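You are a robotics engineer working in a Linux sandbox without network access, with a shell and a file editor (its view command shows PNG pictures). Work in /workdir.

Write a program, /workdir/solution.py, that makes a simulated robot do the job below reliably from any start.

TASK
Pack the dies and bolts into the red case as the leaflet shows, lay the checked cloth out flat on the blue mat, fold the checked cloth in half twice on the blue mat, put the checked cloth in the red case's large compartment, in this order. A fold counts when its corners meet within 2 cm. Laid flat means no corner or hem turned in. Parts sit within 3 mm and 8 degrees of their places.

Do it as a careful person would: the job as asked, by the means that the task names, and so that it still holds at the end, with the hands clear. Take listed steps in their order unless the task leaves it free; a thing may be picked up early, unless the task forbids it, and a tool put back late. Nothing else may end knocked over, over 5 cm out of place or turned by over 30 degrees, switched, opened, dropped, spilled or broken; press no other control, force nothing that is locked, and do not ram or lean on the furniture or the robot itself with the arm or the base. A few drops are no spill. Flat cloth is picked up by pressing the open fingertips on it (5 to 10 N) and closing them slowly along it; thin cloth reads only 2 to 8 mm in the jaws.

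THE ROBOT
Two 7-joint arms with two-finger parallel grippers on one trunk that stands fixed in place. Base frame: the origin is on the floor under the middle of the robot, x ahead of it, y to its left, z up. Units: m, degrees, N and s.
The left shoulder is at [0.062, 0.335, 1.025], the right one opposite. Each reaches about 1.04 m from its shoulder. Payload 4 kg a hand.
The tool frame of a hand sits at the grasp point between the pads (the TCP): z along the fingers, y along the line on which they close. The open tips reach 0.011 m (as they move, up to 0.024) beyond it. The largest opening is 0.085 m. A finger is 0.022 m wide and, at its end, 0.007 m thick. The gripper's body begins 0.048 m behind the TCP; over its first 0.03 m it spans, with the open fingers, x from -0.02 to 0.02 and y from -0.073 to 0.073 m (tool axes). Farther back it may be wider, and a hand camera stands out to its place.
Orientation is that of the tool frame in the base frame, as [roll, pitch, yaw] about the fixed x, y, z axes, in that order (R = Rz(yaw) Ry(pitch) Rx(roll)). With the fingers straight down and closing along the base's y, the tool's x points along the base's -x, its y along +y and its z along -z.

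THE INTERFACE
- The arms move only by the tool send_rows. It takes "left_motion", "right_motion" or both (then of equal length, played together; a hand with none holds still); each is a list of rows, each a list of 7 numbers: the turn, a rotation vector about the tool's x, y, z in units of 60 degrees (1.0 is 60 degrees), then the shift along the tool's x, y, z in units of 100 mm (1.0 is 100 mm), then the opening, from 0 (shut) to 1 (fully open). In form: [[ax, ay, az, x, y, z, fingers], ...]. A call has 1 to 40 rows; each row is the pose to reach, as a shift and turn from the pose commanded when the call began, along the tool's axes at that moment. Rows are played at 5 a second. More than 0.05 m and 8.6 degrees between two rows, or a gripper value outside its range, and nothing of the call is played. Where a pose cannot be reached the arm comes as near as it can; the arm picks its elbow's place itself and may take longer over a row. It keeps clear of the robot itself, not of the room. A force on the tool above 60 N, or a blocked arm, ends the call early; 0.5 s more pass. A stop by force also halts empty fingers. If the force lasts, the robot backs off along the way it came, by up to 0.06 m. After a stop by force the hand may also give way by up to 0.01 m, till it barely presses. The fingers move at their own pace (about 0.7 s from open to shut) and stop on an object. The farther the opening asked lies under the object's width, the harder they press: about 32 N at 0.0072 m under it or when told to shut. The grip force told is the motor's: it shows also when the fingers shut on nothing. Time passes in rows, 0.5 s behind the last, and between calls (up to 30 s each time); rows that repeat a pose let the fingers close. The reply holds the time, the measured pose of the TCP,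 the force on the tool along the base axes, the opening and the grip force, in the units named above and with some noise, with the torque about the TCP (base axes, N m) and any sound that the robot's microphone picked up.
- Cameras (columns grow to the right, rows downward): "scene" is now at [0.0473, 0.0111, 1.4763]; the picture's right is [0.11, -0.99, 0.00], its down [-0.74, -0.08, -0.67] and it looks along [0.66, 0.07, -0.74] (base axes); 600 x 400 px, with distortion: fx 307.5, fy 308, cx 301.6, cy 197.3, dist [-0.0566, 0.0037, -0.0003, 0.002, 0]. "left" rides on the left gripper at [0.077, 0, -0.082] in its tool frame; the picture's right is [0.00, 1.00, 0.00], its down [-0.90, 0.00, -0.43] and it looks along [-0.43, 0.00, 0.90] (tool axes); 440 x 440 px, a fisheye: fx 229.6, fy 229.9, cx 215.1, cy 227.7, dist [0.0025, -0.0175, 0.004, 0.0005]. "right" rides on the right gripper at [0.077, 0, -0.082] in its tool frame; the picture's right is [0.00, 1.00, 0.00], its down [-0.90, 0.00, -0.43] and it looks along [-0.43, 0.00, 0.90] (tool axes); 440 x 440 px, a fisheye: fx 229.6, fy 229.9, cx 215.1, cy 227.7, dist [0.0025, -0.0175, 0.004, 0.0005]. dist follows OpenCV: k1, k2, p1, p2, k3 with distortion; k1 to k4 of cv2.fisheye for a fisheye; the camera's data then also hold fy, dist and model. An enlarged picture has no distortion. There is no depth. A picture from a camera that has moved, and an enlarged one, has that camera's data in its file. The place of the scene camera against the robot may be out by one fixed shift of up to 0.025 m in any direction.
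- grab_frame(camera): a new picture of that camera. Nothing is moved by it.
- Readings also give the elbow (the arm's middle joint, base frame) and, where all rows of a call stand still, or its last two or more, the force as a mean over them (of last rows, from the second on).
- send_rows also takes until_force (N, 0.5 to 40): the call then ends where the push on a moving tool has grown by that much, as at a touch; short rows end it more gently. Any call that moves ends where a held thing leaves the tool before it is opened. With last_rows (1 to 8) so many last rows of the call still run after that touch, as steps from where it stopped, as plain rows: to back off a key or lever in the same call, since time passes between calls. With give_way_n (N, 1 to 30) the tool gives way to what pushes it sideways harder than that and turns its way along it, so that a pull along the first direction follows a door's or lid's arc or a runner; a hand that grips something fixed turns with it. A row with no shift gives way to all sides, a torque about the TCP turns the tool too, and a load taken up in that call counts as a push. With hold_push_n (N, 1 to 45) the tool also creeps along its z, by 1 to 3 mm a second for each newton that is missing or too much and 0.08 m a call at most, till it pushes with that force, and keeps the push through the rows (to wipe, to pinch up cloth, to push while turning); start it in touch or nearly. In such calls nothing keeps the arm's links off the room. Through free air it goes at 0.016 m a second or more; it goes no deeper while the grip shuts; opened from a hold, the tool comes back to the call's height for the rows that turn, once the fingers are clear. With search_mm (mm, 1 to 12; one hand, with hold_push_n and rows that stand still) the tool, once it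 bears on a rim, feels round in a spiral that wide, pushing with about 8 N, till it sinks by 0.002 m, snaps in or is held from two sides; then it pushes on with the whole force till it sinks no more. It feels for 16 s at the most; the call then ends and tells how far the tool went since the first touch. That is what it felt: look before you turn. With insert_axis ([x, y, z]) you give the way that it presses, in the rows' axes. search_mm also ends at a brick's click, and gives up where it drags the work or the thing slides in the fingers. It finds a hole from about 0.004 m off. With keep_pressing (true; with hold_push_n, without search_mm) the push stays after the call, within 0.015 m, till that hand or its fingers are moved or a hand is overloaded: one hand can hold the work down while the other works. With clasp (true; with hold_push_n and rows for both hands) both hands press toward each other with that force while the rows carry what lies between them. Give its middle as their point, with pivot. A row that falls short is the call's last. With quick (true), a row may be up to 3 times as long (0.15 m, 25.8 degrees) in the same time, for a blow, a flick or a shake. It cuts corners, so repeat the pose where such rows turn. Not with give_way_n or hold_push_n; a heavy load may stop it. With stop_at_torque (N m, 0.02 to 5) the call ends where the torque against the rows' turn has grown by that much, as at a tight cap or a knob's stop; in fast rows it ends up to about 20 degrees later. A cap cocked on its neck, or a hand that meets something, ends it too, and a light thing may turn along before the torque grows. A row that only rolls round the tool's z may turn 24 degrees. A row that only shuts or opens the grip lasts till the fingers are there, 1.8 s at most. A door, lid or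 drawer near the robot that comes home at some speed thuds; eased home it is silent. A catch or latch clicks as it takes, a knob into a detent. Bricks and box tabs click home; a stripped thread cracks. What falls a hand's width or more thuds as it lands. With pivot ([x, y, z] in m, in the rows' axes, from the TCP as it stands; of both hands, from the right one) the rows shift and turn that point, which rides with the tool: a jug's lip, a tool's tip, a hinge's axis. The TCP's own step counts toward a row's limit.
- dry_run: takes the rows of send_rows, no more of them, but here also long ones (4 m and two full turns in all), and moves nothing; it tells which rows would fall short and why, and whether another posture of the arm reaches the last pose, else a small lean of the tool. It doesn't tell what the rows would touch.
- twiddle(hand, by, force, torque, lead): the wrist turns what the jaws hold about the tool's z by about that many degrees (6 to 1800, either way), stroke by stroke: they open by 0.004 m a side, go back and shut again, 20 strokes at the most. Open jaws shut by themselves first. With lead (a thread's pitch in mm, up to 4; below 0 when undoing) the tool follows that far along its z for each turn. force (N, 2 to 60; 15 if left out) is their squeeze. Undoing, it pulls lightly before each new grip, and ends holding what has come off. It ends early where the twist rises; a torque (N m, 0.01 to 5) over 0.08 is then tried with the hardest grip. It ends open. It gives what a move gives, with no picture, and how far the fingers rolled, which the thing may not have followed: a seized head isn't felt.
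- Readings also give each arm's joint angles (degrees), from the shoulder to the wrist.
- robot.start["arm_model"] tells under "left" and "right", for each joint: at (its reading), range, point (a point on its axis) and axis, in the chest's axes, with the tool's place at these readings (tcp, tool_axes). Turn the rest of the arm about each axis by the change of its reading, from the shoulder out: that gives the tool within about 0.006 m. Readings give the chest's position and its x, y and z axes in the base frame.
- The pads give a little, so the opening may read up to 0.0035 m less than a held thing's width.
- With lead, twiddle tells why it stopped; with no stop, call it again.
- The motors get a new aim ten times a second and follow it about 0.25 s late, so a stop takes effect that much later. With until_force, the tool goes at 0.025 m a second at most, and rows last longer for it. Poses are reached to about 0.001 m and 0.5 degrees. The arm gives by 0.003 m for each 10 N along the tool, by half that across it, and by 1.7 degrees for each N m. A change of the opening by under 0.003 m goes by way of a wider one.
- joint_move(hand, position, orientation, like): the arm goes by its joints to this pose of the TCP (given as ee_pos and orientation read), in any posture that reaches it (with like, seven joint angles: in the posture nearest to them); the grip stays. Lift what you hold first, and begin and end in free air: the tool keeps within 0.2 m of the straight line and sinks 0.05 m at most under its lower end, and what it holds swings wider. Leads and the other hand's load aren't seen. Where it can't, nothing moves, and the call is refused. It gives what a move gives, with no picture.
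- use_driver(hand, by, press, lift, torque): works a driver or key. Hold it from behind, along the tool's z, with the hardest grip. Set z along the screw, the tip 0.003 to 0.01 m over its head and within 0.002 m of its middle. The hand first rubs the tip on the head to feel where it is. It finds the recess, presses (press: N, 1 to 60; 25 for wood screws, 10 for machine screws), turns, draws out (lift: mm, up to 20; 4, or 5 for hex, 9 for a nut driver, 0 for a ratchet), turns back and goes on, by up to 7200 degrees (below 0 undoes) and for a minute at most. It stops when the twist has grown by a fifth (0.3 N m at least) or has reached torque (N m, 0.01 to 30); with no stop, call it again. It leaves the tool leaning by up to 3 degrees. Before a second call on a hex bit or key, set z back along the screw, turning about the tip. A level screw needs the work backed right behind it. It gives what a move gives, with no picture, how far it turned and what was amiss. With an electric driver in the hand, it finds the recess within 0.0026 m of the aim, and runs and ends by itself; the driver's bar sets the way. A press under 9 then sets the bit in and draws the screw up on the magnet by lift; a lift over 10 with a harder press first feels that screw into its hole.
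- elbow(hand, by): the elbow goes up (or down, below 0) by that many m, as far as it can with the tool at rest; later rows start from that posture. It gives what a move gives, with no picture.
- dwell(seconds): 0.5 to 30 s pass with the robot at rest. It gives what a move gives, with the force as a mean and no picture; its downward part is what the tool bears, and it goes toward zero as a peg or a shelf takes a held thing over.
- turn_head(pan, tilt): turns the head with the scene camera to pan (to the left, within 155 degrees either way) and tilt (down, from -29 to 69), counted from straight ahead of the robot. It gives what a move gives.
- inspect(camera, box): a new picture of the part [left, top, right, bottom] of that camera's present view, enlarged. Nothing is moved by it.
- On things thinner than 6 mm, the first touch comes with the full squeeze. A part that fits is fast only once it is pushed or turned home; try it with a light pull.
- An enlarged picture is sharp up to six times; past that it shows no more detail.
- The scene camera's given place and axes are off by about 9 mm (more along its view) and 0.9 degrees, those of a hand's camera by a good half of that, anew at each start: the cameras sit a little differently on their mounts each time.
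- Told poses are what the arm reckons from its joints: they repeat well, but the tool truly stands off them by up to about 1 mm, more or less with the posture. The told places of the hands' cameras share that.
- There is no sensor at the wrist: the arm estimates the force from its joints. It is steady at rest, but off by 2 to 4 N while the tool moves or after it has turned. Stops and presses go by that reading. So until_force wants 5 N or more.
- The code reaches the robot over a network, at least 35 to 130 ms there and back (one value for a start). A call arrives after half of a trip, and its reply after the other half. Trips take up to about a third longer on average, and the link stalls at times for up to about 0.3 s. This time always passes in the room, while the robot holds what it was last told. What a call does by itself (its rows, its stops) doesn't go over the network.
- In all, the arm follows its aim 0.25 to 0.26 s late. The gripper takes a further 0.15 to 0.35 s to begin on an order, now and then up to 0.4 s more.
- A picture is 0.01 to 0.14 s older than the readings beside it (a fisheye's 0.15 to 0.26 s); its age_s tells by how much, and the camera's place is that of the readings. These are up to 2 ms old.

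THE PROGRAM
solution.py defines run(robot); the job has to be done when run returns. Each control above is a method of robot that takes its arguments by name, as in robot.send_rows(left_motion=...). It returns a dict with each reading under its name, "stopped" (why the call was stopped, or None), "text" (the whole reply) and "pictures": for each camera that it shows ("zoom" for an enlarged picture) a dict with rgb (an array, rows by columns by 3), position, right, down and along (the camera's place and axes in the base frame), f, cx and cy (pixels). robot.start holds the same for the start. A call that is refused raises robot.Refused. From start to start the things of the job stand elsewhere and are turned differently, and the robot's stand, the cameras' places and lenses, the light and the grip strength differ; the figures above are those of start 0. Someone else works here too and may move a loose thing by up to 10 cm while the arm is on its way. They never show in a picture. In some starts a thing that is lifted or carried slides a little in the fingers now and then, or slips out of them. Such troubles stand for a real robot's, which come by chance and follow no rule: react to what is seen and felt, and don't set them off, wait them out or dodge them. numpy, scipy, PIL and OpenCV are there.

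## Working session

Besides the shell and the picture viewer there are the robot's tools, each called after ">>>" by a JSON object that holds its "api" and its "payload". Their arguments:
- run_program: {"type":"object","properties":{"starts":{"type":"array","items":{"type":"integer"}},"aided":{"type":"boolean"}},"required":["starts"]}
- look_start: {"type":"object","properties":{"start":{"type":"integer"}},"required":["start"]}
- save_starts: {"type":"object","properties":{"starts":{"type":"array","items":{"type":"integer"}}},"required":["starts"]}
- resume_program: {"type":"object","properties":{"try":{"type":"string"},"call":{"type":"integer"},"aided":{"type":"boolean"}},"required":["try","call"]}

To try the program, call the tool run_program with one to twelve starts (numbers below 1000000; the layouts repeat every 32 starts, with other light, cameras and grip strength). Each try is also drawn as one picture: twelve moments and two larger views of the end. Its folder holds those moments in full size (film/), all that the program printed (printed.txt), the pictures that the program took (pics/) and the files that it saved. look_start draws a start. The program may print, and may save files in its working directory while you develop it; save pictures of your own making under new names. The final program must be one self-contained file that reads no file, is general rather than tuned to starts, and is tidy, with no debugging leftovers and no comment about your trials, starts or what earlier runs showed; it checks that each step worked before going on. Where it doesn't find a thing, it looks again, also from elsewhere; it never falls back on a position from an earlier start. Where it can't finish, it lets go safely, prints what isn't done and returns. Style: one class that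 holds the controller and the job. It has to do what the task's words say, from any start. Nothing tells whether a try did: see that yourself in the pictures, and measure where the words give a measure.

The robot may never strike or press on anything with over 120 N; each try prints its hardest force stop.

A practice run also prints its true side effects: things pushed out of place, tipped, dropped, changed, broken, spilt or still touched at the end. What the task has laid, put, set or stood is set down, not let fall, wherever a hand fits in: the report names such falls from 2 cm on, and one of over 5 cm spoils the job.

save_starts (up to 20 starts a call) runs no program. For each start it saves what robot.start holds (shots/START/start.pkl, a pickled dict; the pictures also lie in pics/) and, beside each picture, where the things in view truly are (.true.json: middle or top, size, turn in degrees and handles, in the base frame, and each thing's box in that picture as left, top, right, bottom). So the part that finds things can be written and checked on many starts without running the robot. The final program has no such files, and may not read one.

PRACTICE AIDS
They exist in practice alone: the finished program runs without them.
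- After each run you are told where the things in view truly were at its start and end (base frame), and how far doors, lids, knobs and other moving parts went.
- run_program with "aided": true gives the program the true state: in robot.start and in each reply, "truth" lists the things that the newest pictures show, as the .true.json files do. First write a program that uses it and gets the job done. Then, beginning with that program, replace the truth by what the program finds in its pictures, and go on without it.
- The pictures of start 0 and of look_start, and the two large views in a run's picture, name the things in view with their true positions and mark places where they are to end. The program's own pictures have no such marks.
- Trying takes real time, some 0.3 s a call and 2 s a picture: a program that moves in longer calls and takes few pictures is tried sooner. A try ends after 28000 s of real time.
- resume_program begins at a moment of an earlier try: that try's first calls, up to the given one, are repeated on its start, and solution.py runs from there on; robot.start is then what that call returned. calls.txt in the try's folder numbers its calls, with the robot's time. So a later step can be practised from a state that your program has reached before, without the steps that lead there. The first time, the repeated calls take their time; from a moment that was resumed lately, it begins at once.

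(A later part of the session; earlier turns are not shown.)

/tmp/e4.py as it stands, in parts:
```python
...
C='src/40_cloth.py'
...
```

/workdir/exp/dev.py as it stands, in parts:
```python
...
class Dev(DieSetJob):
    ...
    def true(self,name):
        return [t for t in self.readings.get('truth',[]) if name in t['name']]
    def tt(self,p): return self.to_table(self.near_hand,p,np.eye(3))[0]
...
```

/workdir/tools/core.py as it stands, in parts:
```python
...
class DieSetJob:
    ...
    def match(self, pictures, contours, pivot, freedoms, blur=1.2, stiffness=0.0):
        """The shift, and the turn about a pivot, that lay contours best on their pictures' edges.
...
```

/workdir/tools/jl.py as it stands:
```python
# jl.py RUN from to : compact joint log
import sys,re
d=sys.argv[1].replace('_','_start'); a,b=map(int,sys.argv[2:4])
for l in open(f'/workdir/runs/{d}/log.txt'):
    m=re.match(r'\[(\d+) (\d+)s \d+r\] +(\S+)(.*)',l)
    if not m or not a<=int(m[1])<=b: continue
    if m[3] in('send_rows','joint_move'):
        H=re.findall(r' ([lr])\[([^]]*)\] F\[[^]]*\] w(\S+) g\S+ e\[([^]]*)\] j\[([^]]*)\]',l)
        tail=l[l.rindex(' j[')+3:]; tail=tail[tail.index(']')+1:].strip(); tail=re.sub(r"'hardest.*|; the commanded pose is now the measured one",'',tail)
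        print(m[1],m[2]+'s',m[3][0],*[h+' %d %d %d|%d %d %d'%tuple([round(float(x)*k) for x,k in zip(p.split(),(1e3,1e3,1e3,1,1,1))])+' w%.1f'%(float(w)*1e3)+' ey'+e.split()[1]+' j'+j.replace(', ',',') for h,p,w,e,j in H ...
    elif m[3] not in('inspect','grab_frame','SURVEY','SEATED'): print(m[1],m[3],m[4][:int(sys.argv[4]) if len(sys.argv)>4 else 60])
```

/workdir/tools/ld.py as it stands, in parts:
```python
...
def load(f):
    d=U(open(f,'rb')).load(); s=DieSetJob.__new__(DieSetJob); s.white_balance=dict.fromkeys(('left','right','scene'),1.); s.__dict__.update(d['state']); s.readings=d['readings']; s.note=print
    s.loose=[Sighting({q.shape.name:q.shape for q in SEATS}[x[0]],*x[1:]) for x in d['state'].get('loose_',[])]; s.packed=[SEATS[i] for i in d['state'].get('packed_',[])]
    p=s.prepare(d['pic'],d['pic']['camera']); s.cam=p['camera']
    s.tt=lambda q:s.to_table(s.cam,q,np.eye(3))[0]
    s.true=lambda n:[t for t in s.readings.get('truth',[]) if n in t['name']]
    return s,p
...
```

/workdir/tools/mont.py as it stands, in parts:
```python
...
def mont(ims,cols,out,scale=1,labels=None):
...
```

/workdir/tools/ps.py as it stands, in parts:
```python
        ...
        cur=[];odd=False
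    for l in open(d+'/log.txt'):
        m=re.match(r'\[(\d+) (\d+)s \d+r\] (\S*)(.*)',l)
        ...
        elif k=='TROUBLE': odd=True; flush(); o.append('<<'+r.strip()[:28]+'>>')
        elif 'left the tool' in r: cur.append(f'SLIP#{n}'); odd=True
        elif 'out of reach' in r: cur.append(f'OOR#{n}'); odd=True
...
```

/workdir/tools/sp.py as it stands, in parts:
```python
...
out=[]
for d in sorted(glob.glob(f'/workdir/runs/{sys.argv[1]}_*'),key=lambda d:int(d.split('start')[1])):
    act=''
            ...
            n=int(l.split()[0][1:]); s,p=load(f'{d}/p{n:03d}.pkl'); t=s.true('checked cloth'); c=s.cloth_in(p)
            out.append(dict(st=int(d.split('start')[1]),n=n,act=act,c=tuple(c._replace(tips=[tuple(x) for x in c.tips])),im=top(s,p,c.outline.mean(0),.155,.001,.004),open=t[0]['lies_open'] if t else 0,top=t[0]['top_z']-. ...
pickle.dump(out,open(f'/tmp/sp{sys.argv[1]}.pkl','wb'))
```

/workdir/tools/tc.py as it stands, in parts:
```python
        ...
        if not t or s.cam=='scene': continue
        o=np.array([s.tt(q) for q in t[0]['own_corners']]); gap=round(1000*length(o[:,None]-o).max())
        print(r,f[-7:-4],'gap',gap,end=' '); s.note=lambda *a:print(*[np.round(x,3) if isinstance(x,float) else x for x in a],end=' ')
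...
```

>>> {"api": "run_program", "payload": {"starts": [128,129,131,133,135,138,142,144,146,148,152,158], "aided": true}}

```text
start 128: the program ran to its end; ended at 1331 s after 524 calls; force stops 0; side effects: dc cloth is still touched; picture: runs/051_start128/film.png
truly, at the start (base frame, m): small socket die middle [0.655, 0.152, 0.753], turned -171.0 degrees; small spigot die middle [0.769, 0.407, 0.751], turned -178.0 degrees; medium socket die middle [0.614, 0.371, 0.752], turned 76.0 degrees; medium spigot die middle [0.58, 0.109, 0.754], turned -173.0 degrees; large socket die middle [0.651, 0.44, 0.753], turned 52.0 degrees; large spigot die middle [0.711, 0.267, 0.753], turned -32.0 degrees; die bolt middle [0.615, 0.31, 0.761], turned -170.0 degrees; die bolt middle [0.56, 0.465, 0.761], turned -113.0 degrees; checked cloth middle [0.848, 0.345, 0.755], its own corners [[0.811, 0.43, 0.741], [0.884, 0.404, 0.746], [0.824, 0.227, 0.743], [0.753, 0.369, 0.742]], 31% lying open; blue mat top [0.697, 0.06, 0.742], turned -90.0 degrees; red case's large compartment top [0.629, -0.245, 0.744], turned -90.0 degrees; red die case middle [0.692, -0.245, 0.752], turned -90.0 degrees
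truly, at the end (base frame, m): small socket die middle [0.812, -0.184, 0.755], turned -145.0 degrees; small spigot die middle [0.752, -0.183, 0.755], turned 51.0 degrees; medium socket die middle [0.812, -0.236, 0.756], turned -69.0 degrees; medium spigot die middle [0.752, -0.235, 0.756], turned 155.0 degrees; large socket die middle [0.812, -0.297, 0.757], turned -93.0 degrees; large spigot die middle [0.753, -0.298, 0.757], turned -87.0 degrees; die bolt middle [0.783, -0.265, 0.765], turned 132.0 degrees; die bolt middle [0.782, -0.209, 0.765], turned 86.0 degrees; checked cloth middle [0.702, 0.063, 0.745], its own corners [[0.831, -0.048, 0.751], [0.57, -0.06, 0.743], [0.574, 0.195, 0.748], [0.821, 0.17, 0.753]], 91% lying open; blue mat top [0.697, 0.06, 0.742], turned -90.0 degrees; red case's large compartment top [0.629, -0.245, 0.744], turned -90.0 degrees; red die case middle [0.692, -0.245, 0.752], turned -90.0 degrees; leaflet middle [1.022, 0.085, 0.873], turned -85.0 degrees
EXC

start 129: the program ran to its end; ended at 796 s after 319 calls; force stops 0; side effects: none; picture: runs/051_start129/film.png
truly, at the start (base frame, m): small socket die middle [0.167, 0.716, 0.751], turned -154.0 degrees; small spigot die middle [0.481, 0.532, 0.753], turned 2.0 degrees; medium socket die middle [0.358, 0.434, 0.754], turned 153.0 degrees; medium spigot die middle [0.104, 0.66, 0.752], turned 18.0 degrees; large socket die middle [0.258, 0.803, 0.753], turned 177.0 degrees; large spigot die middle [0.2, 0.635, 0.753], turned -6.0 degrees; die bolt middle [0.233, 0.566, 0.761], turned 160.0 degrees; die bolt middle [0.391, 0.56, 0.763], turned -30.0 degrees; checked cloth middle [0.35, 0.816, 0.755], its own corners [[0.283, 0.87, 0.746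], [0.345, 0.889, 0.745], [0.389, 0.705, 0.741], [0.277, 0.795, 0.768]], 28% lying open; blue mat top [0.486, 0.5, 0.742], turned -45.0 degrees; red case's large compartment top [0.653, 0.236, 0.744], turned -45.0 degrees
truly, at the end (base frame, m): small socket die middle [0.739, 0.411, 0.755], turned 2.0 degrees; small spigot die middle [0.699, 0.368, 0.755], turned 9.0 degrees; medium socket die middle [0.777, 0.373, 0.756], turned 93.0 degrees; medium spigot die middle [0.734, 0.332, 0.756], turned 161.0 degrees; large socket die middle [0.821, 0.33, 0.757], turned 21.0 degrees; large spigot die middle [0.779, 0.288, 0.757], turned -149.0 degrees; die bolt middle [0.737, 0.373, 0.765], turned -174.0 degrees; die bolt middle [0.775, 0.332, 0.765], turned -19.0 degrees; checked cloth middle [0.651, 0.241, 0.75], its own corners [[0.656, 0.154, 0.763], [0.664, 0.169, 0.745], [0.654, 0.161, 0.749], [0.658, 0.165, 0.751]], 24% lying open; blue mat top [0.486, 0.5, 0.742], turned -45.0 degrees; red case's large compartment top [0.654, 0.237, 0.744], turned -45.0 degrees
The parts are packed, and the cloth lies folded in the case.

start 131: the program ran to its end; ended at 843 s after 345 calls; force stops 0; side effects: none; picture: runs/051_start131/film.png
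truly, at the start (base frame, m): small socket die middle [0.595, -0.172, 0.751], turned 19.0 degrees; small spigot die middle [0.677, -0.402, 0.753], turned -65.0 degrees; medium socket die middle [0.712, -0.081, 0.752], turned -159.0 degrees; medium spigot die middle [0.572, -0.36, 0.754], turned 55.0 degrees; large socket die middle [0.49, -0.336, 0.755], turned -139.0 degrees; large spigot die middle [0.645, -0.203, 0.753], turned -49.0 degrees; die bolt middle [0.696, -0.169, 0.761], turned 50.0 degrees; die bolt middle [0.654, -0.267, 0.761], turned 162.0 degrees; checked cloth middle [0.81, -0.406, 0.758], its own corners [[0.845, -0.317, 0.749], [0.862, -0.386, 0.743], [0.704, -0.448, 0.743], [0.797, -0.326, 0.741]], 30% lying open; blue mat top [0.535, -0.45, 0.742], turned -135.0 degrees; red case's large compartment top [0.272, -0.618, 0.744], turned -135.0 degrees; red die case middle [0.316, -0.663, 0.752], turned -135.0 degrees; leaflet middle [0.753, -0.76, 0.873], turned -125.0 degrees
truly, at the end (base frame, m): small socket die middle [0.445, -0.704, 0.755], turned 77.0 degrees; small spigot die middle [0.402, -0.662, 0.755], turned -118.0 degrees; medium socket die middle [0.408, -0.741, 0.756], turned -95.0 degrees; medium spigot die middle [0.366, -0.699, 0.756], turned 22.0 degrees; large socket die middle [0.364, -0.785, 0.757], turned -152.0 degrees; large spigot die middle [0.322, -0.742, 0.757], turned -45.0 degrees; die bolt middle [0.696, -0.169, 0.761], turned 50.0 degrees; die bolt middle [0.633, -0.278, 0.746], turned 149.0 degrees; checked cloth middle [0.27, -0.615, 0.75], its own corners [[0.191, -0.616, 0.745], [0.181, -0.624, 0.749], [0.182, -0.616, 0.752], [0.19, -0.619, 0.744]], 25% lying open; blue mat top [0.535, -0.45, 0.742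], turned -135.0 degrees; red case's large compartment top [0.271, -0.618, 0.744], turned -135.0 degrees; red die case middle [0.316, -0.663, 0.752], turned -135.0 degrees
The parts are packed, and the cloth lies folded in the case.

start 133: the program ran to its end; ended at 1182 s after 471 calls; force stops 0; side effects: none; picture: runs/051_start133/film.png
truly, at the start (base frame, m): small socket die middle [0.592, -0.2, 0.751], turned 176.0 degrees; small spigot die middle [0.518, -0.204, 0.751], turned 150.0 degrees; medium socket die middle [0.492, -0.404, 0.754], turned -176.0 degrees; medium spigot die middle [0.487, -0.273, 0.754], turned 97.0 degrees; large socket die middle [0.663, -0.156, 0.753], turned 10.0 degrees; large spigot die middle [0.786, -0.28, 0.753], turned -60.0 degrees; die bolt middle [0.615, -0.281, 0.761], turned 22.0 degrees; die bolt middle [0.686, -0.209, 0.761], turned -25.0 degrees; checked cloth middle [0.815, -0.399, 0.759], its own corners [[0.868, -0.315, 0.744], [0.87, -0.389, 0.744], [0.72, -0.411, 0.741], [0.76, -0.322, 0.741]], 28% lying open; blue mat top [0.5, -0.486, 0.742], turned -135.0 degrees; red case's large compartment top [0.236, -0.653, 0.744], turned -135.0 degrees; red die case middle [0.281, -0.698, 0.752], turned -135.0 degrees; leaflet middle [0.756, -0.761, 0.873], turned -123.0 degrees
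truly, at the end (base frame, m): small socket die middle [0.41, -0.74, 0.755], turned -136.0 degrees; small spigot die middle [0.369, -0.698, 0.755], turned 39.0 degrees; medium socket die middle [0.373, -0.777, 0.756], turned 107.0 degrees; medium spigot die middle [0.33, -0.735, 0.756], turned 34.0 degrees; large socket die middle [0.329, -0.82, 0.757], turned -24.0 degrees; large spigot die middle [0.286, -0.778, 0.757], turned -97.0 degrees; die bolt middle [0.595, -0.294, 0.745], turned 105.0 degrees; die bolt middle [0.686, -0.209, 0.761], turned -25.0 degrees; checked cloth middle [0.407, -0.481, 0.746], its own corners [[0.32, -0.48, 0.747], [0.323, -0.476, 0.743], [0.318, -0.47, 0.755], [0.319, -0.477, 0.748]], 27% lying open; blue mat top [0.5, -0.486, 0.742], turned -135.0 degrees; red case's large compartment top [0.236, -0.653, 0.744], turned -135.0 degrees; red die case middle [0.281, -0.698, 0.752], turned -135.0 degrees
EXC

start 135: the program ran to its end; ended at 910 s after 365 calls; force stops 0; side effects: none; picture: runs/051_start135/film.png
truly, at the start (base frame, m): small socket die middle [0.731, 0.3, 0.751], turned -147.0 degrees; small spigot die middle [0.557, 0.25, 0.752], turned -169.0 degrees; medium socket die middle [0.696, 0.134, 0.754], turned -175.0 degrees; medium spigot die middle [0.696, 0.23, 0.754], turned 180.0 degrees; large socket die middle [0.618, 0.327, 0.753], turned -88.0 degrees; large spigot die middle [0.686, 0.441, 0.753], turned -125.0 degrees; die bolt middle [0.581, 0.453, 0.761], turned -49.0 degrees; die bolt middle [0.508, 0.212, 0.761], turned -26.0 degrees; checked cloth middle [0.849, 0.273, 0.757], its own corners [[0.818, 0.361, 0.743], [0.884, 0.325, 0.744], [0.816, 0.166, 0.743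], [0.758, 0.284, 0.746]], 29% lying open; blue mat top [0.697, 0.06, 0.742], turned -90.0 degrees; red case's large compartment top [0.629, -0.245, 0.744], turned -90.0 degrees
truly, at the end (base frame, m): small socket die middle [0.812, -0.183, 0.755], turned 119.0 degrees; small spigot die middle [0.753, -0.184, 0.755], turned 142.0 degrees; medium socket die middle [0.813, -0.236, 0.756], turned 156.0 degrees; medium spigot die middle [0.753, -0.236, 0.756], turned 178.0 degrees; large socket die middle [0.813, -0.297, 0.757], turned -133.0 degrees; large spigot die middle [0.752, -0.298, 0.757], turned -9.0 degrees; die bolt middle [0.782, -0.264, 0.765], turned 150.0 degrees; die bolt middle [0.783, -0.208, 0.765], turned 66.0 degrees; checked cloth middle [0.628, -0.246, 0.75], its own corners [[0.569, -0.305, 0.745], [0.574, -0.314, 0.745], [0.568, -0.311, 0.754], [0.571, -0.306, 0.744]], 25% lying open; blue mat top [0.697, 0.06, 0.742], turned -90.0 degrees; red case's large compartment top [0.629, -0.245, 0.744], turned -90.0 degrees; red die case middle [0.692, -0.245, 0.752], turned -90.0 degrees
The parts are packed, and the cloth lies folded in the case.

start 138: the program ran to its end; ended at 1309 s after 510 calls; force stops 0; side effects: dc cloth is still touched; picture: runs/051_start138/film.png
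truly, at the start (base frame, m): small socket die middle [0.77, 0.423, 0.751], turned -173.0 degrees; small spigot die middle [0.54, 0.462, 0.751], turned 65.0 degrees; medium socket die middle [0.685, 0.281, 0.752], turned -1.0 degrees; medium spigot die middle [0.612, 0.355, 0.752], turned -17.0 degrees; large socket die middle [0.522, 0.4, 0.753], turned -17.0 degrees; large spigot die middle [0.663, 0.187, 0.755], turned 99.0 degrees; die bolt middle [0.595, 0.262, 0.761], turned -132.0 degrees; die bolt middle [0.691, 0.435, 0.761], turned -51.0 degrees; checked cloth middle [0.805, 0.379, 0.755], its own corners [[0.787, 0.463, 0.743], [0.849, 0.436, 0.744], [0.772, 0.26, 0.741], [0.702, 0.401, 0.744]], 30% lying open; blue mat top [0.697, 0.06, 0.742], turned -90.0 degrees; red case's large compartment top [0.629, -0.245, 0.744], turned -90.0 degrees
truly, at the end (base frame, m): small socket die middle [0.812, -0.184, 0.755], turned -113.0 degrees; small spigot die middle [0.753, -0.184, 0.755], turned -180.0 degrees; medium socket die middle [0.811, -0.235, 0.756], turned -67.0 degrees; medium spigot die middle [0.753, -0.235, 0.756], turned -105.0 degrees; large socket die middle [0.812, -0.298, 0.757], turned 168.0 degrees; large spigot die middle [0.752, -0.298, 0.757], turned 60.0 degrees; die bolt middle [0.782, -0.265, 0.765], turned -175.0 degrees; die bolt middle [0.783, -0.209, 0.765], turned -144.0 degrees; checked cloth middle [0.589, 0.054, 0.75], its own corners [[0.569, 0.202, 0.743], [0.674, 0.04, 0.748], [0.525, -0.091, 0.773], [0.647, 0.059, 0.742]], 35% lying open; blue mat top [0.697, 0.06, 0.742], turned -90.0 degrees; red case's large compartment top [0.629, -0.245, 0.744], turned -90.0 degrees; red die case middle [0.692, -0.245, 0.752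], turned -90.0 degrees; leaflet middle [1.072, -0.04, 0.873], turned -73.0 degrees
EXC

start 142: the program ran to its end; ended at 1284 s after 526 calls; force stops 0; side effects: dc cloth is still touched; picture: runs/051_start142/film.png
truly, at the start (base frame, m): small socket die middle [0.721, 0.234, 0.753], turned -137.0 degrees; small spigot die middle [0.597, 0.376, 0.751], turned 114.0 degrees; medium socket die middle [0.657, 0.446, 0.752], turned -139.0 degrees; medium spigot die middle [0.771, 0.403, 0.752], turned -63.0 degrees; large socket die middle [0.668, 0.078, 0.755], turned -157.0 degrees; large spigot die middle [0.624, 0.294, 0.753], turned 33.0 degrees; die bolt middle [0.668, 0.135, 0.763], turned -122.0 degrees; die bolt middle [0.523, 0.292, 0.761], turned -179.0 degrees; checked cloth middle [0.835, 0.364, 0.755], its own corners [[0.8, 0.456, 0.744], [0.867, 0.428, 0.745], [0.812, 0.236, 0.743], [0.796, 0.405, 0.741]], 22% lying open; blue mat top [0.697, 0.06, 0.742], turned -90.0 degrees; red case's large compartment top [0.629, -0.245, 0.744], turned -90.0 degrees; red die case middle [0.692, -0.245, 0.752], turned -90.0 degrees
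truly, at the end (base frame, m): small socket die middle [0.812, -0.184, 0.755], turned 73.0 degrees; small spigot die middle [0.753, -0.183, 0.755], turned -13.0 degrees; medium socket die middle [0.812, -0.236, 0.756], turned 127.0 degrees; medium spigot die middle [0.752, -0.236, 0.756], turned -169.0 degrees; large socket die middle [0.811, -0.297, 0.757], turned 170.0 degrees; large spigot die middle [0.752, -0.297, 0.757], turned 44.0 degrees; die bolt middle [0.783, -0.265, 0.765], turned -154.0 degrees; die bolt middle [0.783, -0.208, 0.765], turned 107.0 degrees; checked cloth middle [0.684, 0.092, 0.744], its own corners [[0.819, 0.215, 0.751], [0.792, -0.028, 0.76], [0.547, -0.037, 0.743], [0.567, 0.219, 0.753]], 96% lying open; blue mat top [0.697, 0.06, 0.742], turned -90.0 degrees; red case's large compartment top [0.629, -0.245, 0.744], turned -90.0 degrees; leaflet middle [1.0, -0.02, 0.873], turned -90.0 degrees; red die case middle [0.692, -0.245, 0.752], turned -90.0 degrees
EXC

start 144: the program ran to its end; ended at 1441 s after 557 calls; force stops 0; side effects: dc cloth is still touched; picture: runs/051_start144/film.png
truly, at the start (base frame, m): small socket die middle [0.557, 0.199, 0.753], turned -48.0 degrees; small spigot die middle [0.703, 0.174, 0.753], turned -117.0 degrees; medium socket die middle [0.72, 0.44, 0.752], turned 180.0 degrees; medium spigot die middle [0.659, 0.263, 0.752], turned 118.0 degrees; large socket die middle [0.555, 0.328, 0.753], turned -102.0 degrees; large spigot die middle [0.63, 0.431, 0.753], turned 102.0 degrees; die bolt middle [0.61, 0.308, 0.761], turned 154.0 degrees; die bolt middle [0.747, 0.266, 0.746], turned -31.0 degrees; checked cloth middle [0.828, 0.323, 0.758], its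 own corners [[0.821, 0.414, 0.741], [0.879, 0.381, 0.742], [0.772, 0.229, 0.743], [0.722, 0.326, 0.741]], 30% lying open; blue mat top [0.697, 0.06, 0.742], turned -90.0 degrees; red case's large compartment top [0.629, -0.245, 0.744], turned -90.0 degrees
truly, at the end (base frame, m): small socket die middle [0.812, -0.184, 0.755], turned -131.0 degrees; small spigot die middle [0.753, -0.185, 0.755], turned -157.0 degrees; medium socket die middle [0.812, -0.237, 0.756], turned 36.0 degrees; medium spigot die middle [0.754, -0.236, 0.756], turned 109.0 degrees; large socket die middle [0.812, -0.299, 0.757], turned -153.0 degrees; large spigot die middle [0.753, -0.299, 0.757], turned 11.0 degrees; die bolt middle [0.783, -0.266, 0.765], turned 95.0 degrees; die bolt middle [0.782, -0.209, 0.765], turned -51.0 degrees; checked cloth middle [0.625, 0.062, 0.746], its own corners [[0.591, 0.183, 0.743], [0.57, -0.068, 0.746], [0.561, -0.062, 0.748], [0.607, 0.168, 0.772]], 45% lying open; blue mat top [0.697, 0.06, 0.742], turned -90.0 degrees; red case's large compartment top [0.629, -0.246, 0.744], turned -90.0 degrees; red die case middle [0.692, -0.246, 0.752], turned -90.0 degrees; leaflet middle [1.066, 0.115, 0.873], turned -78.0 degrees
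EXC

start 146: the program ran to its end; ended at 971 s after 408 calls; force stops 0; side effects: none; picture: runs/051_start146/film.png
truly, at the start (base frame, m): small socket die middle [0.76, 0.406, 0.751], turned 179.0 degrees; small spigot die middle [0.739, 0.215, 0.753], turned 76.0 degrees; medium socket die middle [0.724, 0.281, 0.752], turned 1.0 degrees; medium spigot die middle [0.519, 0.275, 0.752], turned -100.0 degrees; large socket die middle [0.553, 0.435, 0.753], turned 13.0 degrees; large spigot die middle [0.575, 0.113, 0.755], turned -175.0 degrees; die bolt middle [0.654, 0.207, 0.763], turned -161.0 degrees; die bolt middle [0.695, 0.445, 0.761], turned -9.0 degrees; checked cloth middle [0.839, 0.365, 0.757], its own corners [[0.802, 0.459, 0.75], [0.872, 0.425, 0.744], [0.803, 0.25, 0.741], [0.766, 0.377, 0.741]], 22% lying open; blue mat top [0.697, 0.06, 0.742], turned -90.0 degrees; red case's large compartment top [0.629, -0.245, 0.744], turned -90.0 degrees; red die case middle [0.692, -0.245, 0.752], turned -90.0 degrees
truly, at the end (base frame, m): small socket die middle [0.812, -0.184, 0.755], turned 73.0 degrees; small spigot die middle [0.753, -0.184, 0.755], turned -38.0 degrees; medium socket die middle [0.812, -0.235, 0.756], turned -52.0 degrees; medium spigot die middle [0.753, -0.236, 0.756], turned -175.0 degrees; large socket die middle [0.812, -0.298, 0.757], turned -150.0 degrees; large spigot die middle [0.752, -0.298, 0.757], turned 148.0 degrees; die bolt middle [0.782, -0.265, 0.765], turned 163.0 degrees; die bolt middle [0.782, -0.209, 0.765], turned -146.0 degrees; checked cloth middle [0.63, -0.247, 0.749], its own corners [[0.579, -0.313, 0.754], [0.587, -0.301, 0.752], [0.574, -0.304, 0.747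], [0.578, -0.317, 0.746]], 23% lying open; blue mat top [0.697, 0.06, 0.742], turned -90.0 degrees; red case's large compartment top [0.629, -0.245, 0.744], turned -90.0 degrees; red die case middle [0.692, -0.246, 0.752], turned -90.0 degrees
The parts are packed, and the cloth lies folded in the case.

start 148: the program ran to its end; ended at 114 s after 57 calls; force stops 0; side effects: none; picture: runs/051_start148/film.png
truly, at the start (base frame, m): small socket die middle [0.513, 0.339, 0.751], turned 77.0 degrees; small spigot die middle [0.724, 0.444, 0.751], turned 44.0 degrees; medium socket die middle [0.552, 0.405, 0.752], turned 141.0 degrees; medium spigot die middle [0.58, 0.126, 0.754], turned 157.0 degrees; large socket die middle [0.576, 0.314, 0.753], turned -151.0 degrees; large spigot die middle [0.564, 0.206, 0.755], turned 10.0 degrees; die bolt middle [0.614, 0.446, 0.761], turned -124.0 degrees; die bolt middle [0.765, 0.421, 0.761], turned 21.0 degrees; checked cloth middle [0.84, 0.383, 0.757], its own corners [[0.798, 0.452, 0.741], [0.865, 0.441, 0.744], [0.846, 0.256, 0.741], [0.748, 0.392, 0.744]], 29% lying open; blue mat top [0.697, 0.06, 0.742], turned -90.0 degrees; red case's large compartment top [0.629, -0.245, 0.744], turned -90.0 degrees
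truly, at the end (base frame, m): small socket die middle [0.513, 0.339, 0.751], turned 77.0 degrees; small spigot die middle [0.724, 0.444, 0.751], turned 44.0 degrees; medium socket die middle [0.552, 0.405, 0.752], turned 141.0 degrees; medium spigot die middle [0.58, 0.126, 0.754], turned 157.0 degrees; large socket die middle [0.576, 0.314, 0.753], turned -151.0 degrees; large spigot die middle [0.564, 0.206, 0.755], turned 10.0 degrees; die bolt middle [0.614, 0.446, 0.761], turned -124.0 degrees; die bolt middle [0.765, 0.421, 0.761], turned 21.0 degrees; checked cloth middle [0.84, 0.383, 0.757], its own corners [[0.798, 0.452, 0.741], [0.865, 0.441, 0.744], [0.846, 0.256, 0.741], [0.748, 0.392, 0.744]], 29% lying open; blue mat top [0.697, 0.06, 0.742], turned -90.0 degrees; red case's large compartment top [0.629, -0.245, 0.744], turned -90.0 degrees; red die case middle [0.692, -0.245, 0.752], turned -90.0 degrees
Stopped because the right hand finds no place to look from.  Not done: finding the mat; packing the dies and bolts; spreading, folding and stowing the cloth.

start 152: the program ran to its end; ended at 1440 s after 548 calls; force stops 0; side effects: dc cloth is still touched; picture: runs/051_start152/film.png
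truly, at the start (base frame, m): small socket die middle [0.588, 0.481, 0.751], turned 87.0 degrees; small spigot die middle [0.729, 0.53, 0.751], turned 86.0 degrees; medium socket die middle [0.775, 0.285, 0.754], turned 89.0 degrees; medium spigot die middle [0.732, 0.398, 0.752], turned -48.0 degrees; large socket die middle [0.665, 0.207, 0.755], turned 115.0 degrees; large spigot die middle [0.599, 0.422, 0.753], turned 150.0 degrees; die bolt middle [0.647, 0.512, 0.761], turned -145.0 degrees; die bolt middle [0.558, 0.532, 0.761], turned -76.0 degrees; checked cloth middle [0.853, 0.429, 0.757], its own corners [[0.823, 0.515, 0.747], [0.883, 0.501, 0.745], [0.844, 0.3, 0.743], [0.748, 0.436, 0.745]], 31% lying open; blue mat top [0.697, 0.16, 0.742], turned -90.0 degrees; red case's large compartment top [0.629, -0.145, 0.744], turned -90.0 degrees
truly, at the end (base frame, m): small socket die middle [0.812, -0.084, 0.755], turned 25.0 degrees; small spigot die middle [0.753, -0.084, 0.755], turned 89.0 degrees; medium socket die middle [0.813, -0.136, 0.756], turned -13.0 degrees; medium spigot die middle [0.752, -0.135, 0.756], turned -146.0 degrees; large socket die middle [0.811, -0.198, 0.757], turned 84.0 degrees; large spigot die middle [0.752, -0.198, 0.757], turned 104.0 degrees; die bolt middle [0.783, -0.109, 0.765], turned 77.0 degrees; die bolt middle [0.783, -0.163, 0.765], turned 153.0 degrees; checked cloth middle [0.621, 0.095, 0.75], its own corners [[0.567, 0.027, 0.745], [0.592, 0.093, 0.774], [0.57, 0.085, 0.762], [0.563, 0.038, 0.749]], 24% lying open; blue mat top [0.697, 0.16, 0.742], turned -90.0 degrees; red case's large compartment top [0.629, -0.145, 0.744], turned -90.0 degrees; red die case middle [0.692, -0.145, 0.752],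 turned -90.0 degrees; leaflet middle [1.048, 0.065, 0.873], turned -88.0 degrees
EXC

start 158: the program ran to its end; ended at 2179 s after 555 calls; force stops 0; side effects: none; picture: runs/051_start158/film.png
truly, at the start (base frame, m): small socket die middle [0.704, 0.459, 0.751], turned -117.0 degrees; small spigot die middle [0.741, 0.282, 0.751], turned 76.0 degrees; medium socket die middle [0.762, 0.196, 0.754], turned 164.0 degrees; medium spigot die middle [0.541, 0.307, 0.752], turned -42.0 degrees; large socket die middle [0.548, 0.436, 0.753], turned 26.0 degrees; large spigot die middle [0.586, 0.37, 0.753], turned 7.0 degrees; die bolt middle [0.669, 0.353, 0.765], turned 69.0 degrees; die bolt middle [0.668, 0.185, 0.763], turned 135.0 degrees; checked cloth middle [0.839, 0.272, 0.758], its own corners [[0.821, 0.362, 0.748], [0.869, 0.321, 0.741], [0.783, 0.168, 0.743], [0.77, 0.333, 0.741]], 32% lying open; blue mat top [0.697, 0.06, 0.742], turned -90.0 degrees; red case's large compartment top [0.629, -0.245, 0.744], turned -90.0 degrees
truly, at the end (base frame, m): 
EXC
```

```bash
cd /workdir/tools; cat > ws.py <<'E'
# compact cloth log of whole runs: ws.py RUN [starts]
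import sys,re,glob,numpy as np,ast
for d in sorted(glob.glob(f'/workdir/runs/{sys.argv[1]}_*'),key=lambda d:int(d.split('start')[1])):
    st=d.split('start')[1]
    if sys.argv[2:] and st not in sys.argv[2:]: continue
    o=[];t0=None;stage=''
    for l in open(d+'/log.txt'):
        m=re.match(r'\[(\d+) (\d+)s (\d+)r\] (\S*)(.*)',l)
        if not m: continue
        n,t,real,k,r=m.groups()
        if 'leant' in l or 'blocked' in l: o.append(f'!HIT#{n}')
        if k=='CLOTH' and t0 is None: t0=t; o.append(f'[{t}s {real}r]')
        if t0 is None: continue
        if k=='CLOTH':
            a=r.split()[0]; C=np.array(ast.literal_eval(r[r.index('[['):r.index(']]')+2]))*1000; D=np.linalg.norm(C[:,None]-C,axis=-1)
            if stage=='F1': o.append('g%d'%min(max(D[0,1],D[2,3]),max(D[0,3],D[1,2])))
            elif stage=='F2': o.append('g%d'%D.max())
            else: o.append('%d'%(100*float(a)/.265**2) if a!='None' else '-')
        elif k=='PAIR': stage=''; o.append('L'+('' if r.split()[2]=='90' else 'x'))
        elif k=='TRAIL': stage=''; o.append('T')
        elif k=='SMOOTH':
            stage=''; w=list(map(float,l.split('[')[-1].strip(' ]\n').split())); o.append('s'+('x' if abs(w[0])>abs(w[1]) else 'y')+'?'*('inf' in l))
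        elif k=='IRON' and stage=='': o.append('i')
        elif k=='SHAPE': v=r.split(); o.append('(%.0f)'%float(v[-2]))
        elif k=='FOLD': stage='F1'; o.append(f'\n   F1#{n}')
        elif k=='TURN': stage='F2'; o.append(f'F2#{n}')
        elif k=='STOW': o.append(f'STOW#{n}')
        elif k=='TOP': v=re.findall(r'-?\d+\.?\d*',r); o.append('top%s,%s'%(v[0][:-1],v[1][:-1])+('!' if float(v[3])<.5 else ''))
        elif k=='RESULT': o.append(r.strip())
        elif k=='PINCH' and 'False' in r: o.append('miss')
        elif k=='TROUBLE': o.append('<<'+r.strip()[:30]+'>>')
        elif 'left the tool' in l: o.append('slip')
    print(st+':',re.sub(r'\b(L|Lx|T|sx|sy|i) (\d)',r'\1\2',' '.join(o)).replace(' (','('),f'[{t}s {real}r]')
E
python3 ws.py 051; python3 ps.py 051 | cut -c1-520
```

```text
128: [467s 974r] - T33 L59 L89 sy91 sy94 i93 sx98 sy97 i97 L87 sy94 sy95(26) i95(26) sx94 L91 sy94(24) sy94(19) i95(18) sy96(14) 
   F1#357 g30(14) F2#365 g48(11) top-13,-22 g41(11) top-10,-3 g41 L25 L39 L61 L69 L64 L78 L miss 77 L74 L66 L82 sy84 sx95 i i96 sy96 sx98 i i96 L [1330s 3917r]
129: [424s 918r] - T31 Lx42 Lx42 Lx43 Lx36 Lx74 Lx82 sx? sy89 sy95(14) sy97(10) 
   F1#283 g22(4) F2#291 g22(8) top-8,-3(8) STOW#308 top-2,0 g24 True [796s 2850r]
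131: [336s 699r] 6 T34 Lx39 Lx89 sy96(12) 
   F1#198 g23(7) F2#206 g38(11) top-11,-3! g38 Lx miss 25 T40 Lx49 Lx miss 51 Lx73 Lx78 Lx87 sy94 sx? sy96 i94 Lx90 sy96(7) 
   F1#307 g9(6) F2#316 slip g25(10) top-9,2(10) STOW#334 top-5,-4 g13 True [843s 2999r]
133: [300s 663r] - T37 Lx76 Lx84 sy89 sy89 sx92 sx88 Lx91 sx? sy96 sx? sy98(9) 
   F1#233 g11(17) g11 Lx95 sx? sy96(13) sy97(10) 
   F1#264 g15(12) F2#273 g18(6) top-10,8(6) STOW#290 g131 False g131 T33 Lx35 Lx72 Lx miss 68 Lx67 Lx74 Lx95 sy97 sy97 i98 sx? sy98 sx96 Lx93 sx? sy94(21) sy96(20) i97(18) sy98(17) sx? sy97(18) i97(17) Lx92 sx? sy97(17) 
   F1#453 g17(7) F2#462 [1182s 3901r]
135: [610s 1311r] 9 T31 T31 L45 L46 L86 sy90 sy97(10) 
   F1#318 g15(6) F2#327 g15(6) top-6,10 g15(6) top-6,9 g13(6) top-2,3(6) STOW#354 top-2,-1 g11 True [910s 2740r]
138: [507s 1130r] 28 L57 L91 sy97(17) sy97(13) sy98(12) 
   F1#283 g35(12) F2#291 g27(11) top-18,15 g25(13) top-18,8 g25 L slip 50 L miss 45 L58 L62 L86 sy94 sy95 i89 L91 sy97(14) sy95 i95 L86 sy92 sy95 i96(17) sy96(14) 
   F1#431 g36(17) g36 L50 L49 L38 L miss 38 L31 L37 L miss 37 L35 L [1309s 3904r]
142: [443s 991r] - T39 L58 L84 sx90 sx89 sy90 L91 sy91 sy93 i93 sx91 L87 sy90 sy94 i92 sx93 L91 sy96(11) 
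   F1#353 g9(8) F2#362 g15(5) top-11,4(5) STOW#379 g147 False g147 T41 L77 L74 L miss 72 L69 L78 L miss 74 L72 L75 L84 sy94 sy93 i92 L84 sy92 sy92 sy95(19) sy [1284s 3901r]
144: !HIT#240 !HIT#240 !HIT#241 !HIT#242 [654s 1341r] - T34 L !HIT#305 !HIT#305 <<an arm is held up(stopped in >> !HIT#306 !HIT#307 !HIT#308 !HIT#309 36 L57 L73 L76 L88 sy89 sx97(13) sy96(12) sx97 sy97(11) 
   F1#380 miss g232(57) g232 sx97(10) 
   F1#395 g11(6) F2#403 g18(9) top-15,9 g16(10) top-14,6 g16 L miss 25 T52 L73 L70 L95(16) sy97(9) 
   F1#470 g6(7) F2#481 g19(4) top-5,9 g16(4) top-3,6(4) STOW#503 g222 False g222 T23 L46 L92 sy97(9) 
   F1#547 g11(6) F2#555 [1440s 3916r]
146: [419s 910r] - T35 L46 L90 sy95(18) sy95(17) sx97(10) 
   F1#260 g23(14) F2#269 g189(47) g189 L slip 38 L76 L92 sy96 sy96 i97 sx97 sx98 i97 L91 sy94 sy97(13) 
   F1#366 g5(11) F2#375 g12(4) top-4,13 g13(5) top-4,5(5) STOW#397 top-8,1 g19 True [971s 3132r]
148:  [114s 133r]
152: [792s 1575r] 2 T32 L42 L83 sy92 sy93 i93 sx96(6) 
   F1#375 g8(7) F2#383 g16(5) top-7,10 g12(5) top-4,4(5) STOW#405 g127 False g127 T23 L48 L90 sy92 sy96(16) sx96(11) 
   F1#459 g5(6) F2#467 g26(13) top-15,-2! g26 T26 L33 L50 L67 L82 sy84 sy94(9) 
   F1#536 g11(9) F2#544 [1440s 3912r]
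158: !HIT#224 !HIT#224 !HIT#226 [2179s 3901r]
128: CASE70 sv8 sO #50:mOLp24>24c58~mat C67/67 L-0; mO #75:lOLp36>36c70~mat C67/67 L0; lO #103:sPLp18>18c91~mat C58/58 L-0; sP mP #146:lPLp24>24c55~mat C56/56 L0; lP #172:boRp30>30c8 C52/52 H47(0,-1,-1d) S46 L-0 Z39,0; #187:boLp42>42c80~mat C49/49 L0; #197:boRp24>24c8 C59/59 H45(-4,7,0d) S45 L-2 Z34,0; CASE48 [467s]
129: CASE70 sv8 sO mO #69:lOLp30>30c19 OOR#70; <<an arm is held up (row 6: jo>> CASE64 sv6 lO sP mP lP #159:boLp24>24c5 C56/56 H50(-0,1,-0d) S48 L-0 Z35,0; #174:boLp24>24c8 C53/53 H45(-0,0,0d) S49 L0 Z39,0; CASE46 [424s]
131: CASE72 sv6 sO #48:mORp-6>-6c44 OOR#49 OOR#50; <<an arm is held up (row 1: jo>> CASE67 sv5 #75:mORp-6>-6c44 C70/70 H73(-2,2,-1d) S51 L7 STOP#89 F-1.8,-0.1,-7 Z54,0; lO sP mP #136:lPRp24>24c8 C56/56 H60(-1,2,-0d) S52 L0 Z54,0; CASE63 [336s]
133: CASE71 sv6 sO #49:mORp12>12c19 C65/65 SLIP#56; CASE69 sv5 mO lO sP mP #130:lPRp24>24c6 C62/62 H61(-1,1,-0d) S49 L2 Z53,0; CASE66 [300s]
135: CASE71 sv8 #34:sOLp24>24c53~mat C62/62 L0; sO mO lO #89:sPRp24>24c2 C44/44 H61(-2,-1,-8d) S50 L0 Z52,0; mP #119:lPLp30>30c62~mat C61/61 SLIP#126; sv3 #132:lPLp-36>61c232~mat C32/54 L-1; lP #158:boRp24>24c0 C48/48 SLIP#166; CASE66 #174:boLp36>36c78~mat C56/56 L-1; #185:boRp24>24c6 C57/57 H42(-1,0,-0d) S47 L-1 Z30,0; sv0 sv1 #209:boLp0>0c399~mat C26/27; sv0 sv0 sv1 #225:boLp60>-24c265~mat C55/55 L-0; #237:boRp24>24c6 C55/55 H43(0,0,0d) S45 L-1 Z36,0; CASE48 [610s]
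138: CASE72 sv7 sv8 #53:sOLp24>24c55~mat C67/67 L-0; sO #80:mOLp24>24c59~mat C70/70 L0; mO #106:lOLp24>24c62~mat C65/65 L1; lO #131:sPLp42>42c82~mat C68/68 L0; sP #156:mPLp24>24c56~mat C61/61 L-0; mP lP #199:boRp24>24c0 C53/53 H39(1,0,0d) S42 L-0 Z34,0; #214:boLp24>24c55~mat C52/52 L0; #224:boRp24>24c5 C56/56 H47(-1,1,-0d) S43 L-1 Z40,0; CASE49 [507s]
142: CASE68 sv8 #34:sOLp24>24c53~mat C69/69 L0; sO #59:mOLp36>36c68~mat C70/70 L-0; mO lO #99:sPLp24>24c58~mat C60/60; sv5 sP #126:mPLp6>6c101~mat C45/45 L-0; mP #152:lPRp30>30c9 C59/59 SLIP#159; CASE65 sv3 lP #186:boRp24>24c0 C55/55 H41(-0,1,-0d) S44 L-1 Z34,0; #201:boRp30>30c16 C54/54 H45(0,-0,-1d) S45 L-0 Z37,0; CASE48 [443s]
144: CASE70 sv7 sO #49:mOLp30>30c62~mat C69/69 L0; mO lO sP #104:mPRp30>30c9 C60/60 SLIP#111; CASE65 sv3 mP #138:lPLp24>24c56~mat C58/58 SLIP#145; sv2 #151:lPLp18>18c63~mat C56/56 L-0; lP #176:boRp30>30c8 C51/51 H44(-0,-0,-0d) S48 L0 Z34,0; sv1 #195:boLp30>30c361~mat C31/33; sv0 sv1 #206:boLp24>24c81~mat C32/35; sv1 #212:boLp24>24c79~mat C34/35; sv1 #219:boLp18>18c407~mat C50/50 L-3; #229:boLp-18>66c119~mat C59/61 L0; #239:boRp24>24c8 STOP#240; <<an arm is held up (stopped i>> CASE55 sv1 #266:boRp24>24c9 C54/54 H43
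146: CASE70 sv8 #34:sOLp6>6c74~mat C67/67 L-0; sO #59:mOLp24>24c53~mat C61/61 L-1; mO #84:lOLp30>30c64~mat C67/67 L-0; lO #109:sPLp24>24c53~mat C59/59 L-0; sP mP lP #164:boRp24>24c0 C53/53 H40(0,0,0d) S43 L-0 Z31,0; #179:boLp30>30c62~mat C51/51 L-1; #189:boRp24>24c5 C53/53 H40(-1,1,-0d) S44 L-1 Z30,0; CASE47 [419s]
148: <<the right hand finds no plac>> <<the right hand finds no plac>> <<the right hand finds no plac>> <<the right hand finds no plac>> <<the right hand finds no plac>> <<the right hand finds no plac>> <<the right hand finds no plac>> [114s]
152: CASE70 sv8 #37:sOLp24>24c58~mat C65/65 L0; #47:sORp30>30c25 C69/69 H62(-1,1,-2d) S53 L7 STOP#61 F0.5,2.7,-8 Z19,0 H60(-1,-1,-4d) S49 L-1 Z59,0; #72:mOLp24>24c53~mat C57/57 L1; mO lO #112:sPLp24>24c55~mat C54/54 L0; sP #137:mPLp24>24c54~mat C53/53 L1; mP #162:lPLp24>24c58~mat C59/59 L0; lP #187:boLp18>18c57~mat C54/54 SLIP#194; #196:boLp30>30c64~mat C54/54 L-1; #206:boRp24>24c14 C53/53 H41(0,2,1d) S51 L-2 Z34,0; sv1 <<no plan bolt inf>> sv1 <<no plan bolt inf>> sv1 #234:boLp36>36c359~mat C35/35; sv1 #240:boLp18
158: CASE67 sv7 sv8 #53:sOLp42>42c80~mat C65/65 SLIP#61; sv8 #70:sOLp24>24c233~mat C52/56 L0; #83:sOLp48>-42c124~mat C50/51 L2; #93:sORp24>24c24 C33/46; <<no plan small socket die inf>> sv8 #99:sORp24>24c38 C31/42; <<no plan small socket die inf>> sv8 #105:sORp30>30c30 C31/43; <<no plan small socket die inf>> sv8 #111:sORp-36>54c127~mat C20/45; <<no plan small socket die inf>> <<the small socket die does no>> CASE69 sv6 sv6 sv7 #153:sORp60>-30c275~mat C22/37; sv6 sv7 sv8 #170:sORp54>-36c139~mat C26/45; <<no plan sm
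```

```bash
cd /workdir/tools; for s in "133 290" "142 379" "144 503" "152 405" "135 354" "131 334"; do set -- $s; python3 jl.py 051_$1 $(($2+2)) $(($2+6)) 100 | grep -E " s |SCOOP|CLOTH" | sed -E 's/ ey[-0-9.]* j[-0-9,]*//g' | cut -c1-110 | head -4; echo; done; cat v.py | head -20; for s in 133 142 144 152 135 131 129 146; do grep -h "CLOTH 0 " ../runs/051_start$s/log.txt | cut -c1-140; done
```

```text
292 699s s r -72 -91 28|-6 0 2 w6.0 
293 700s s r -73 -88 34|-6 0 2 w6.0 
294 703s s r -67 -340 34|0 0 0 w6.0 
295 706s s r -66 -340 75|0 0 0 w36.1 

381 859s s r -66 -82 28|2 0 2 w10.0 
382 860s s r -70 -80 30|2 0 2 w9.6 
383 863s s r -67 -340 32|0 0 0 w9.6 
384 866s s r -67 -340 73|0 0 0 w39.6 

505 1271s s r -67 -87 28|0 0 3 w10.8 
506 1272s s r -71 -84 32|0 0 3 w10.8 
507 1276s s r -67 -341 32|0 0 0 w10.8 
508 1278s s r -67 -341 73|0 0 0 w40.8 

407 1015s s r -60 -84 28|2 0 3 w3.5 
408 1016s s r -65 -81 29|2 0 3 w2.9 
409 1019s s r -67 -339 33|0 0 0 w2.9 
410 1022s s r -66 -340 73|0 0 0 w32.8 

356 892s s r -61 -81 28|3 0 2 w3.6 
357 893s s r -66 -79 30|3 0 2 w3.6 
358 896s s r -66 -341 32|0 0 0 w3.6 
359 899s s r -67 -341 72|0 0 0 w33.6 

336 826s s r -67 -82 28|-3 0 2 w7.6 
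337 828s s r -69 -79 34|-3 0 3 w4.0 
338 831s s r -67 -340 32|0 0 0 w4.0 
339 833s s r -67 -339 73|0 0 0 w34.0 

# v.py cols size run_start:idx,idx ... raw pictures
import sys; from ld import *
ims=[];lab=[]
cols=int(sys.argv[1]); size=int(sys.argv[2])
for a in sys.argv[3:]:
    r,_,ix=a.partition(':'); d=glob.glob(f'/workdir/runs/{r.split("_")[0]}_start{r.split("_")[1]}')[0]
    fs=[f for f in sorted(glob.glob(d+'/p*.pkl')) if int(f[-7:-4])>=int(ix[:-1])] if ix.endswith('+') else [f'{d}/p{int(i):03d}.pkl' for i in ix.split(',')]
    for f in fs:
        s,p=load(f); im=bgr(p); k=size/max(im.shape); im=cv2.resize(im,None,fx=k,fy=k,interpolation=cv2.INTER_AREA)
        ims.append(im); lab.append(r+' '+f[-7:-4]+' '+'x'.join(map(str,p['rgb'].shape[1::-1])))
mont(ims,cols,'/workdir/view/a.png',1,lab)
[297 708s 2573r] CLOTH 0 [[-0.133, -0.368, 0.013], [-0.152, -0.241, 0.013], [-0.113, -0.365, 0.005], [-0.131, -0.371, 0.012]] (0,)
[386 868s 2825r] CLOTH 0 [[-0.129, -0.357, 0.005], [-0.133, -0.373, 0.007], [-0.134, -0.366, 0.012], [-0.164, -0.23, 0.025]] (0,)
[510 1281s 3450r] CLOTH 0 [[-0.125, -0.37, 0.017], [-0.116, -0.152, 0.003], [-0.128, -0.182, 0.003], [-0.13, -0.374, 0.012]] (0,)
[412 1024s 2596r] CLOTH 0 [[-0.12, -0.373, 0.006], [-0.124, -0.379, 0.006], [-0.131, -0.37, 0.006], [-0.155, -0.257, 0.023]] (0,)
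[361 901s 2730r] CLOTH 0 [[-0.129, -0.365, 0.005], [-0.124, -0.374, 0.005], [-0.13, -0.371, 0.014], [-0.127, -0.366, 0.004]] (0,)
[341 835s 2993r] CLOTH 0 [[-0.125, -0.361, 0.005], [-0.127, -0.374, 0.009], [-0.132, -0.368, 0.012], [-0.124, -0.364, 0.004]] (0,)
[315 786s 2841r] CLOTH 0 [[-0.126, -0.365, 0.023], [-0.11, -0.36, 0.005], [-0.123, -0.358, 0.009], [-0.117, -0.358, 0.011]] (0,)
[404 962s 3125r] CLOTH 0 [[-0.119, -0.373, 0.014], [-0.111, -0.361, 0.012], [-0.124, -0.364, 0.007], [-0.12, -0.377, 0.006]] (0,)
```

```bash
cd /workdir/tools; cat > tv.py <<'E'
# tv.py cols half_mm scale run_start:n[@x,y],... top views with true corners
import sys; from ld import *
ims=[];lab=[]; cols=int(sys.argv[1]); half=int(sys.argv[2])/1000; k=float(sys.argv[3])
for a in sys.argv[4:]:
    r,_,ix=a.partition(':'); d=f'/workdir/runs/{r.replace("_","_start")}'
    for n in ix.split(','):
        f=[f for f in sorted(glob.glob(d+'/p*.pkl')) if int(f[-7:-4])<=int(n)][-1]; s,p=load(f); t=s.true('checked cloth')[0]
        c=s.tt(t['centre'])[:2]; im=top(s,p,c,half,.001/k,.005)
        for i,q in enumerate(t['own_corners']):
            q=s.tt(q); u=((c+half-q[:2])*1000*k)[::-1].round().astype(int); cv2.circle(im,tuple(u),2,[(0,255,0),(0,255,255),(255,0,255),(255,255,0)][i],-1)
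            if t['lies_open']>.4: cv2.putText(im,'%d'%(q[2]*1000),tuple((u*.8+len(im)*.1).astype(int)),0,.4,(0,0,0),1)
        ims.append(im); lab.append(r[4:]+' '+f[-7:-4])
mont(ims,cols,'/workdir/view/a.png',1,lab)
E
python3 tv.py 6 110 0.9 051_133:283,297 051_142:372,386 051_144:496,510 051_152:398,412 051_135:347,361 051_129:301,315
```

```text
(no output)
```

View /workdir/view/a.png

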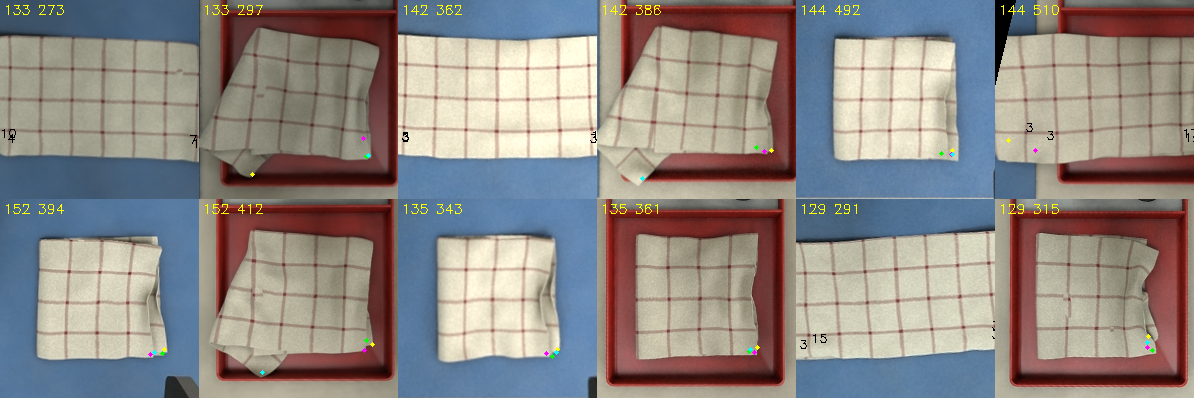

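```bash
cd /workdir/tools; for s in 128 133 146 138 142; do echo -n "$s: "; grep "\] CLOTH 0\.06[4-9]" ../runs/051_start$s/log.txt | awk '{printf "%s:%d ", substr($1,2),$5/.0702*100}'; echo; done; python3 tv.py 6 155 0.7 051_128:357,365 051_129:283,291 051_131:198,206 051_138:283,291,431,439 051_146:260,269
```

```text
128: 261:91 267:94 273:93 279:98 285:97 291:98 306:94 312:95 318:95 324:94 333:91 339:94 345:95 351:95 357:96 486:95 496:96 502:97 508:98 518:96 
133: 200:92 219:91 225:96 233:98 252:95 258:96 264:97 362:95 368:97 374:98 380:98 386:98 392:96 402:94 408:94 414:96 420:97 426:98 432:97 438:98 447:93 453:97 
146: 248:95 254:96 260:97 309:92 315:97 321:96 327:97 333:98 339:98 345:98 354:91 360:94 366:97 
138: 265:91 271:97 277:98 283:98 359:94 365:95 380:91 386:97 392:96 398:95 413:92 419:95 425:96 431:97 
142: 281:91 287:91 293:93 299:94 305:91 326:94 332:92 338:93 347:91 353:96 485:94 491:93 497:92 512:92 518:92 524:95 
```

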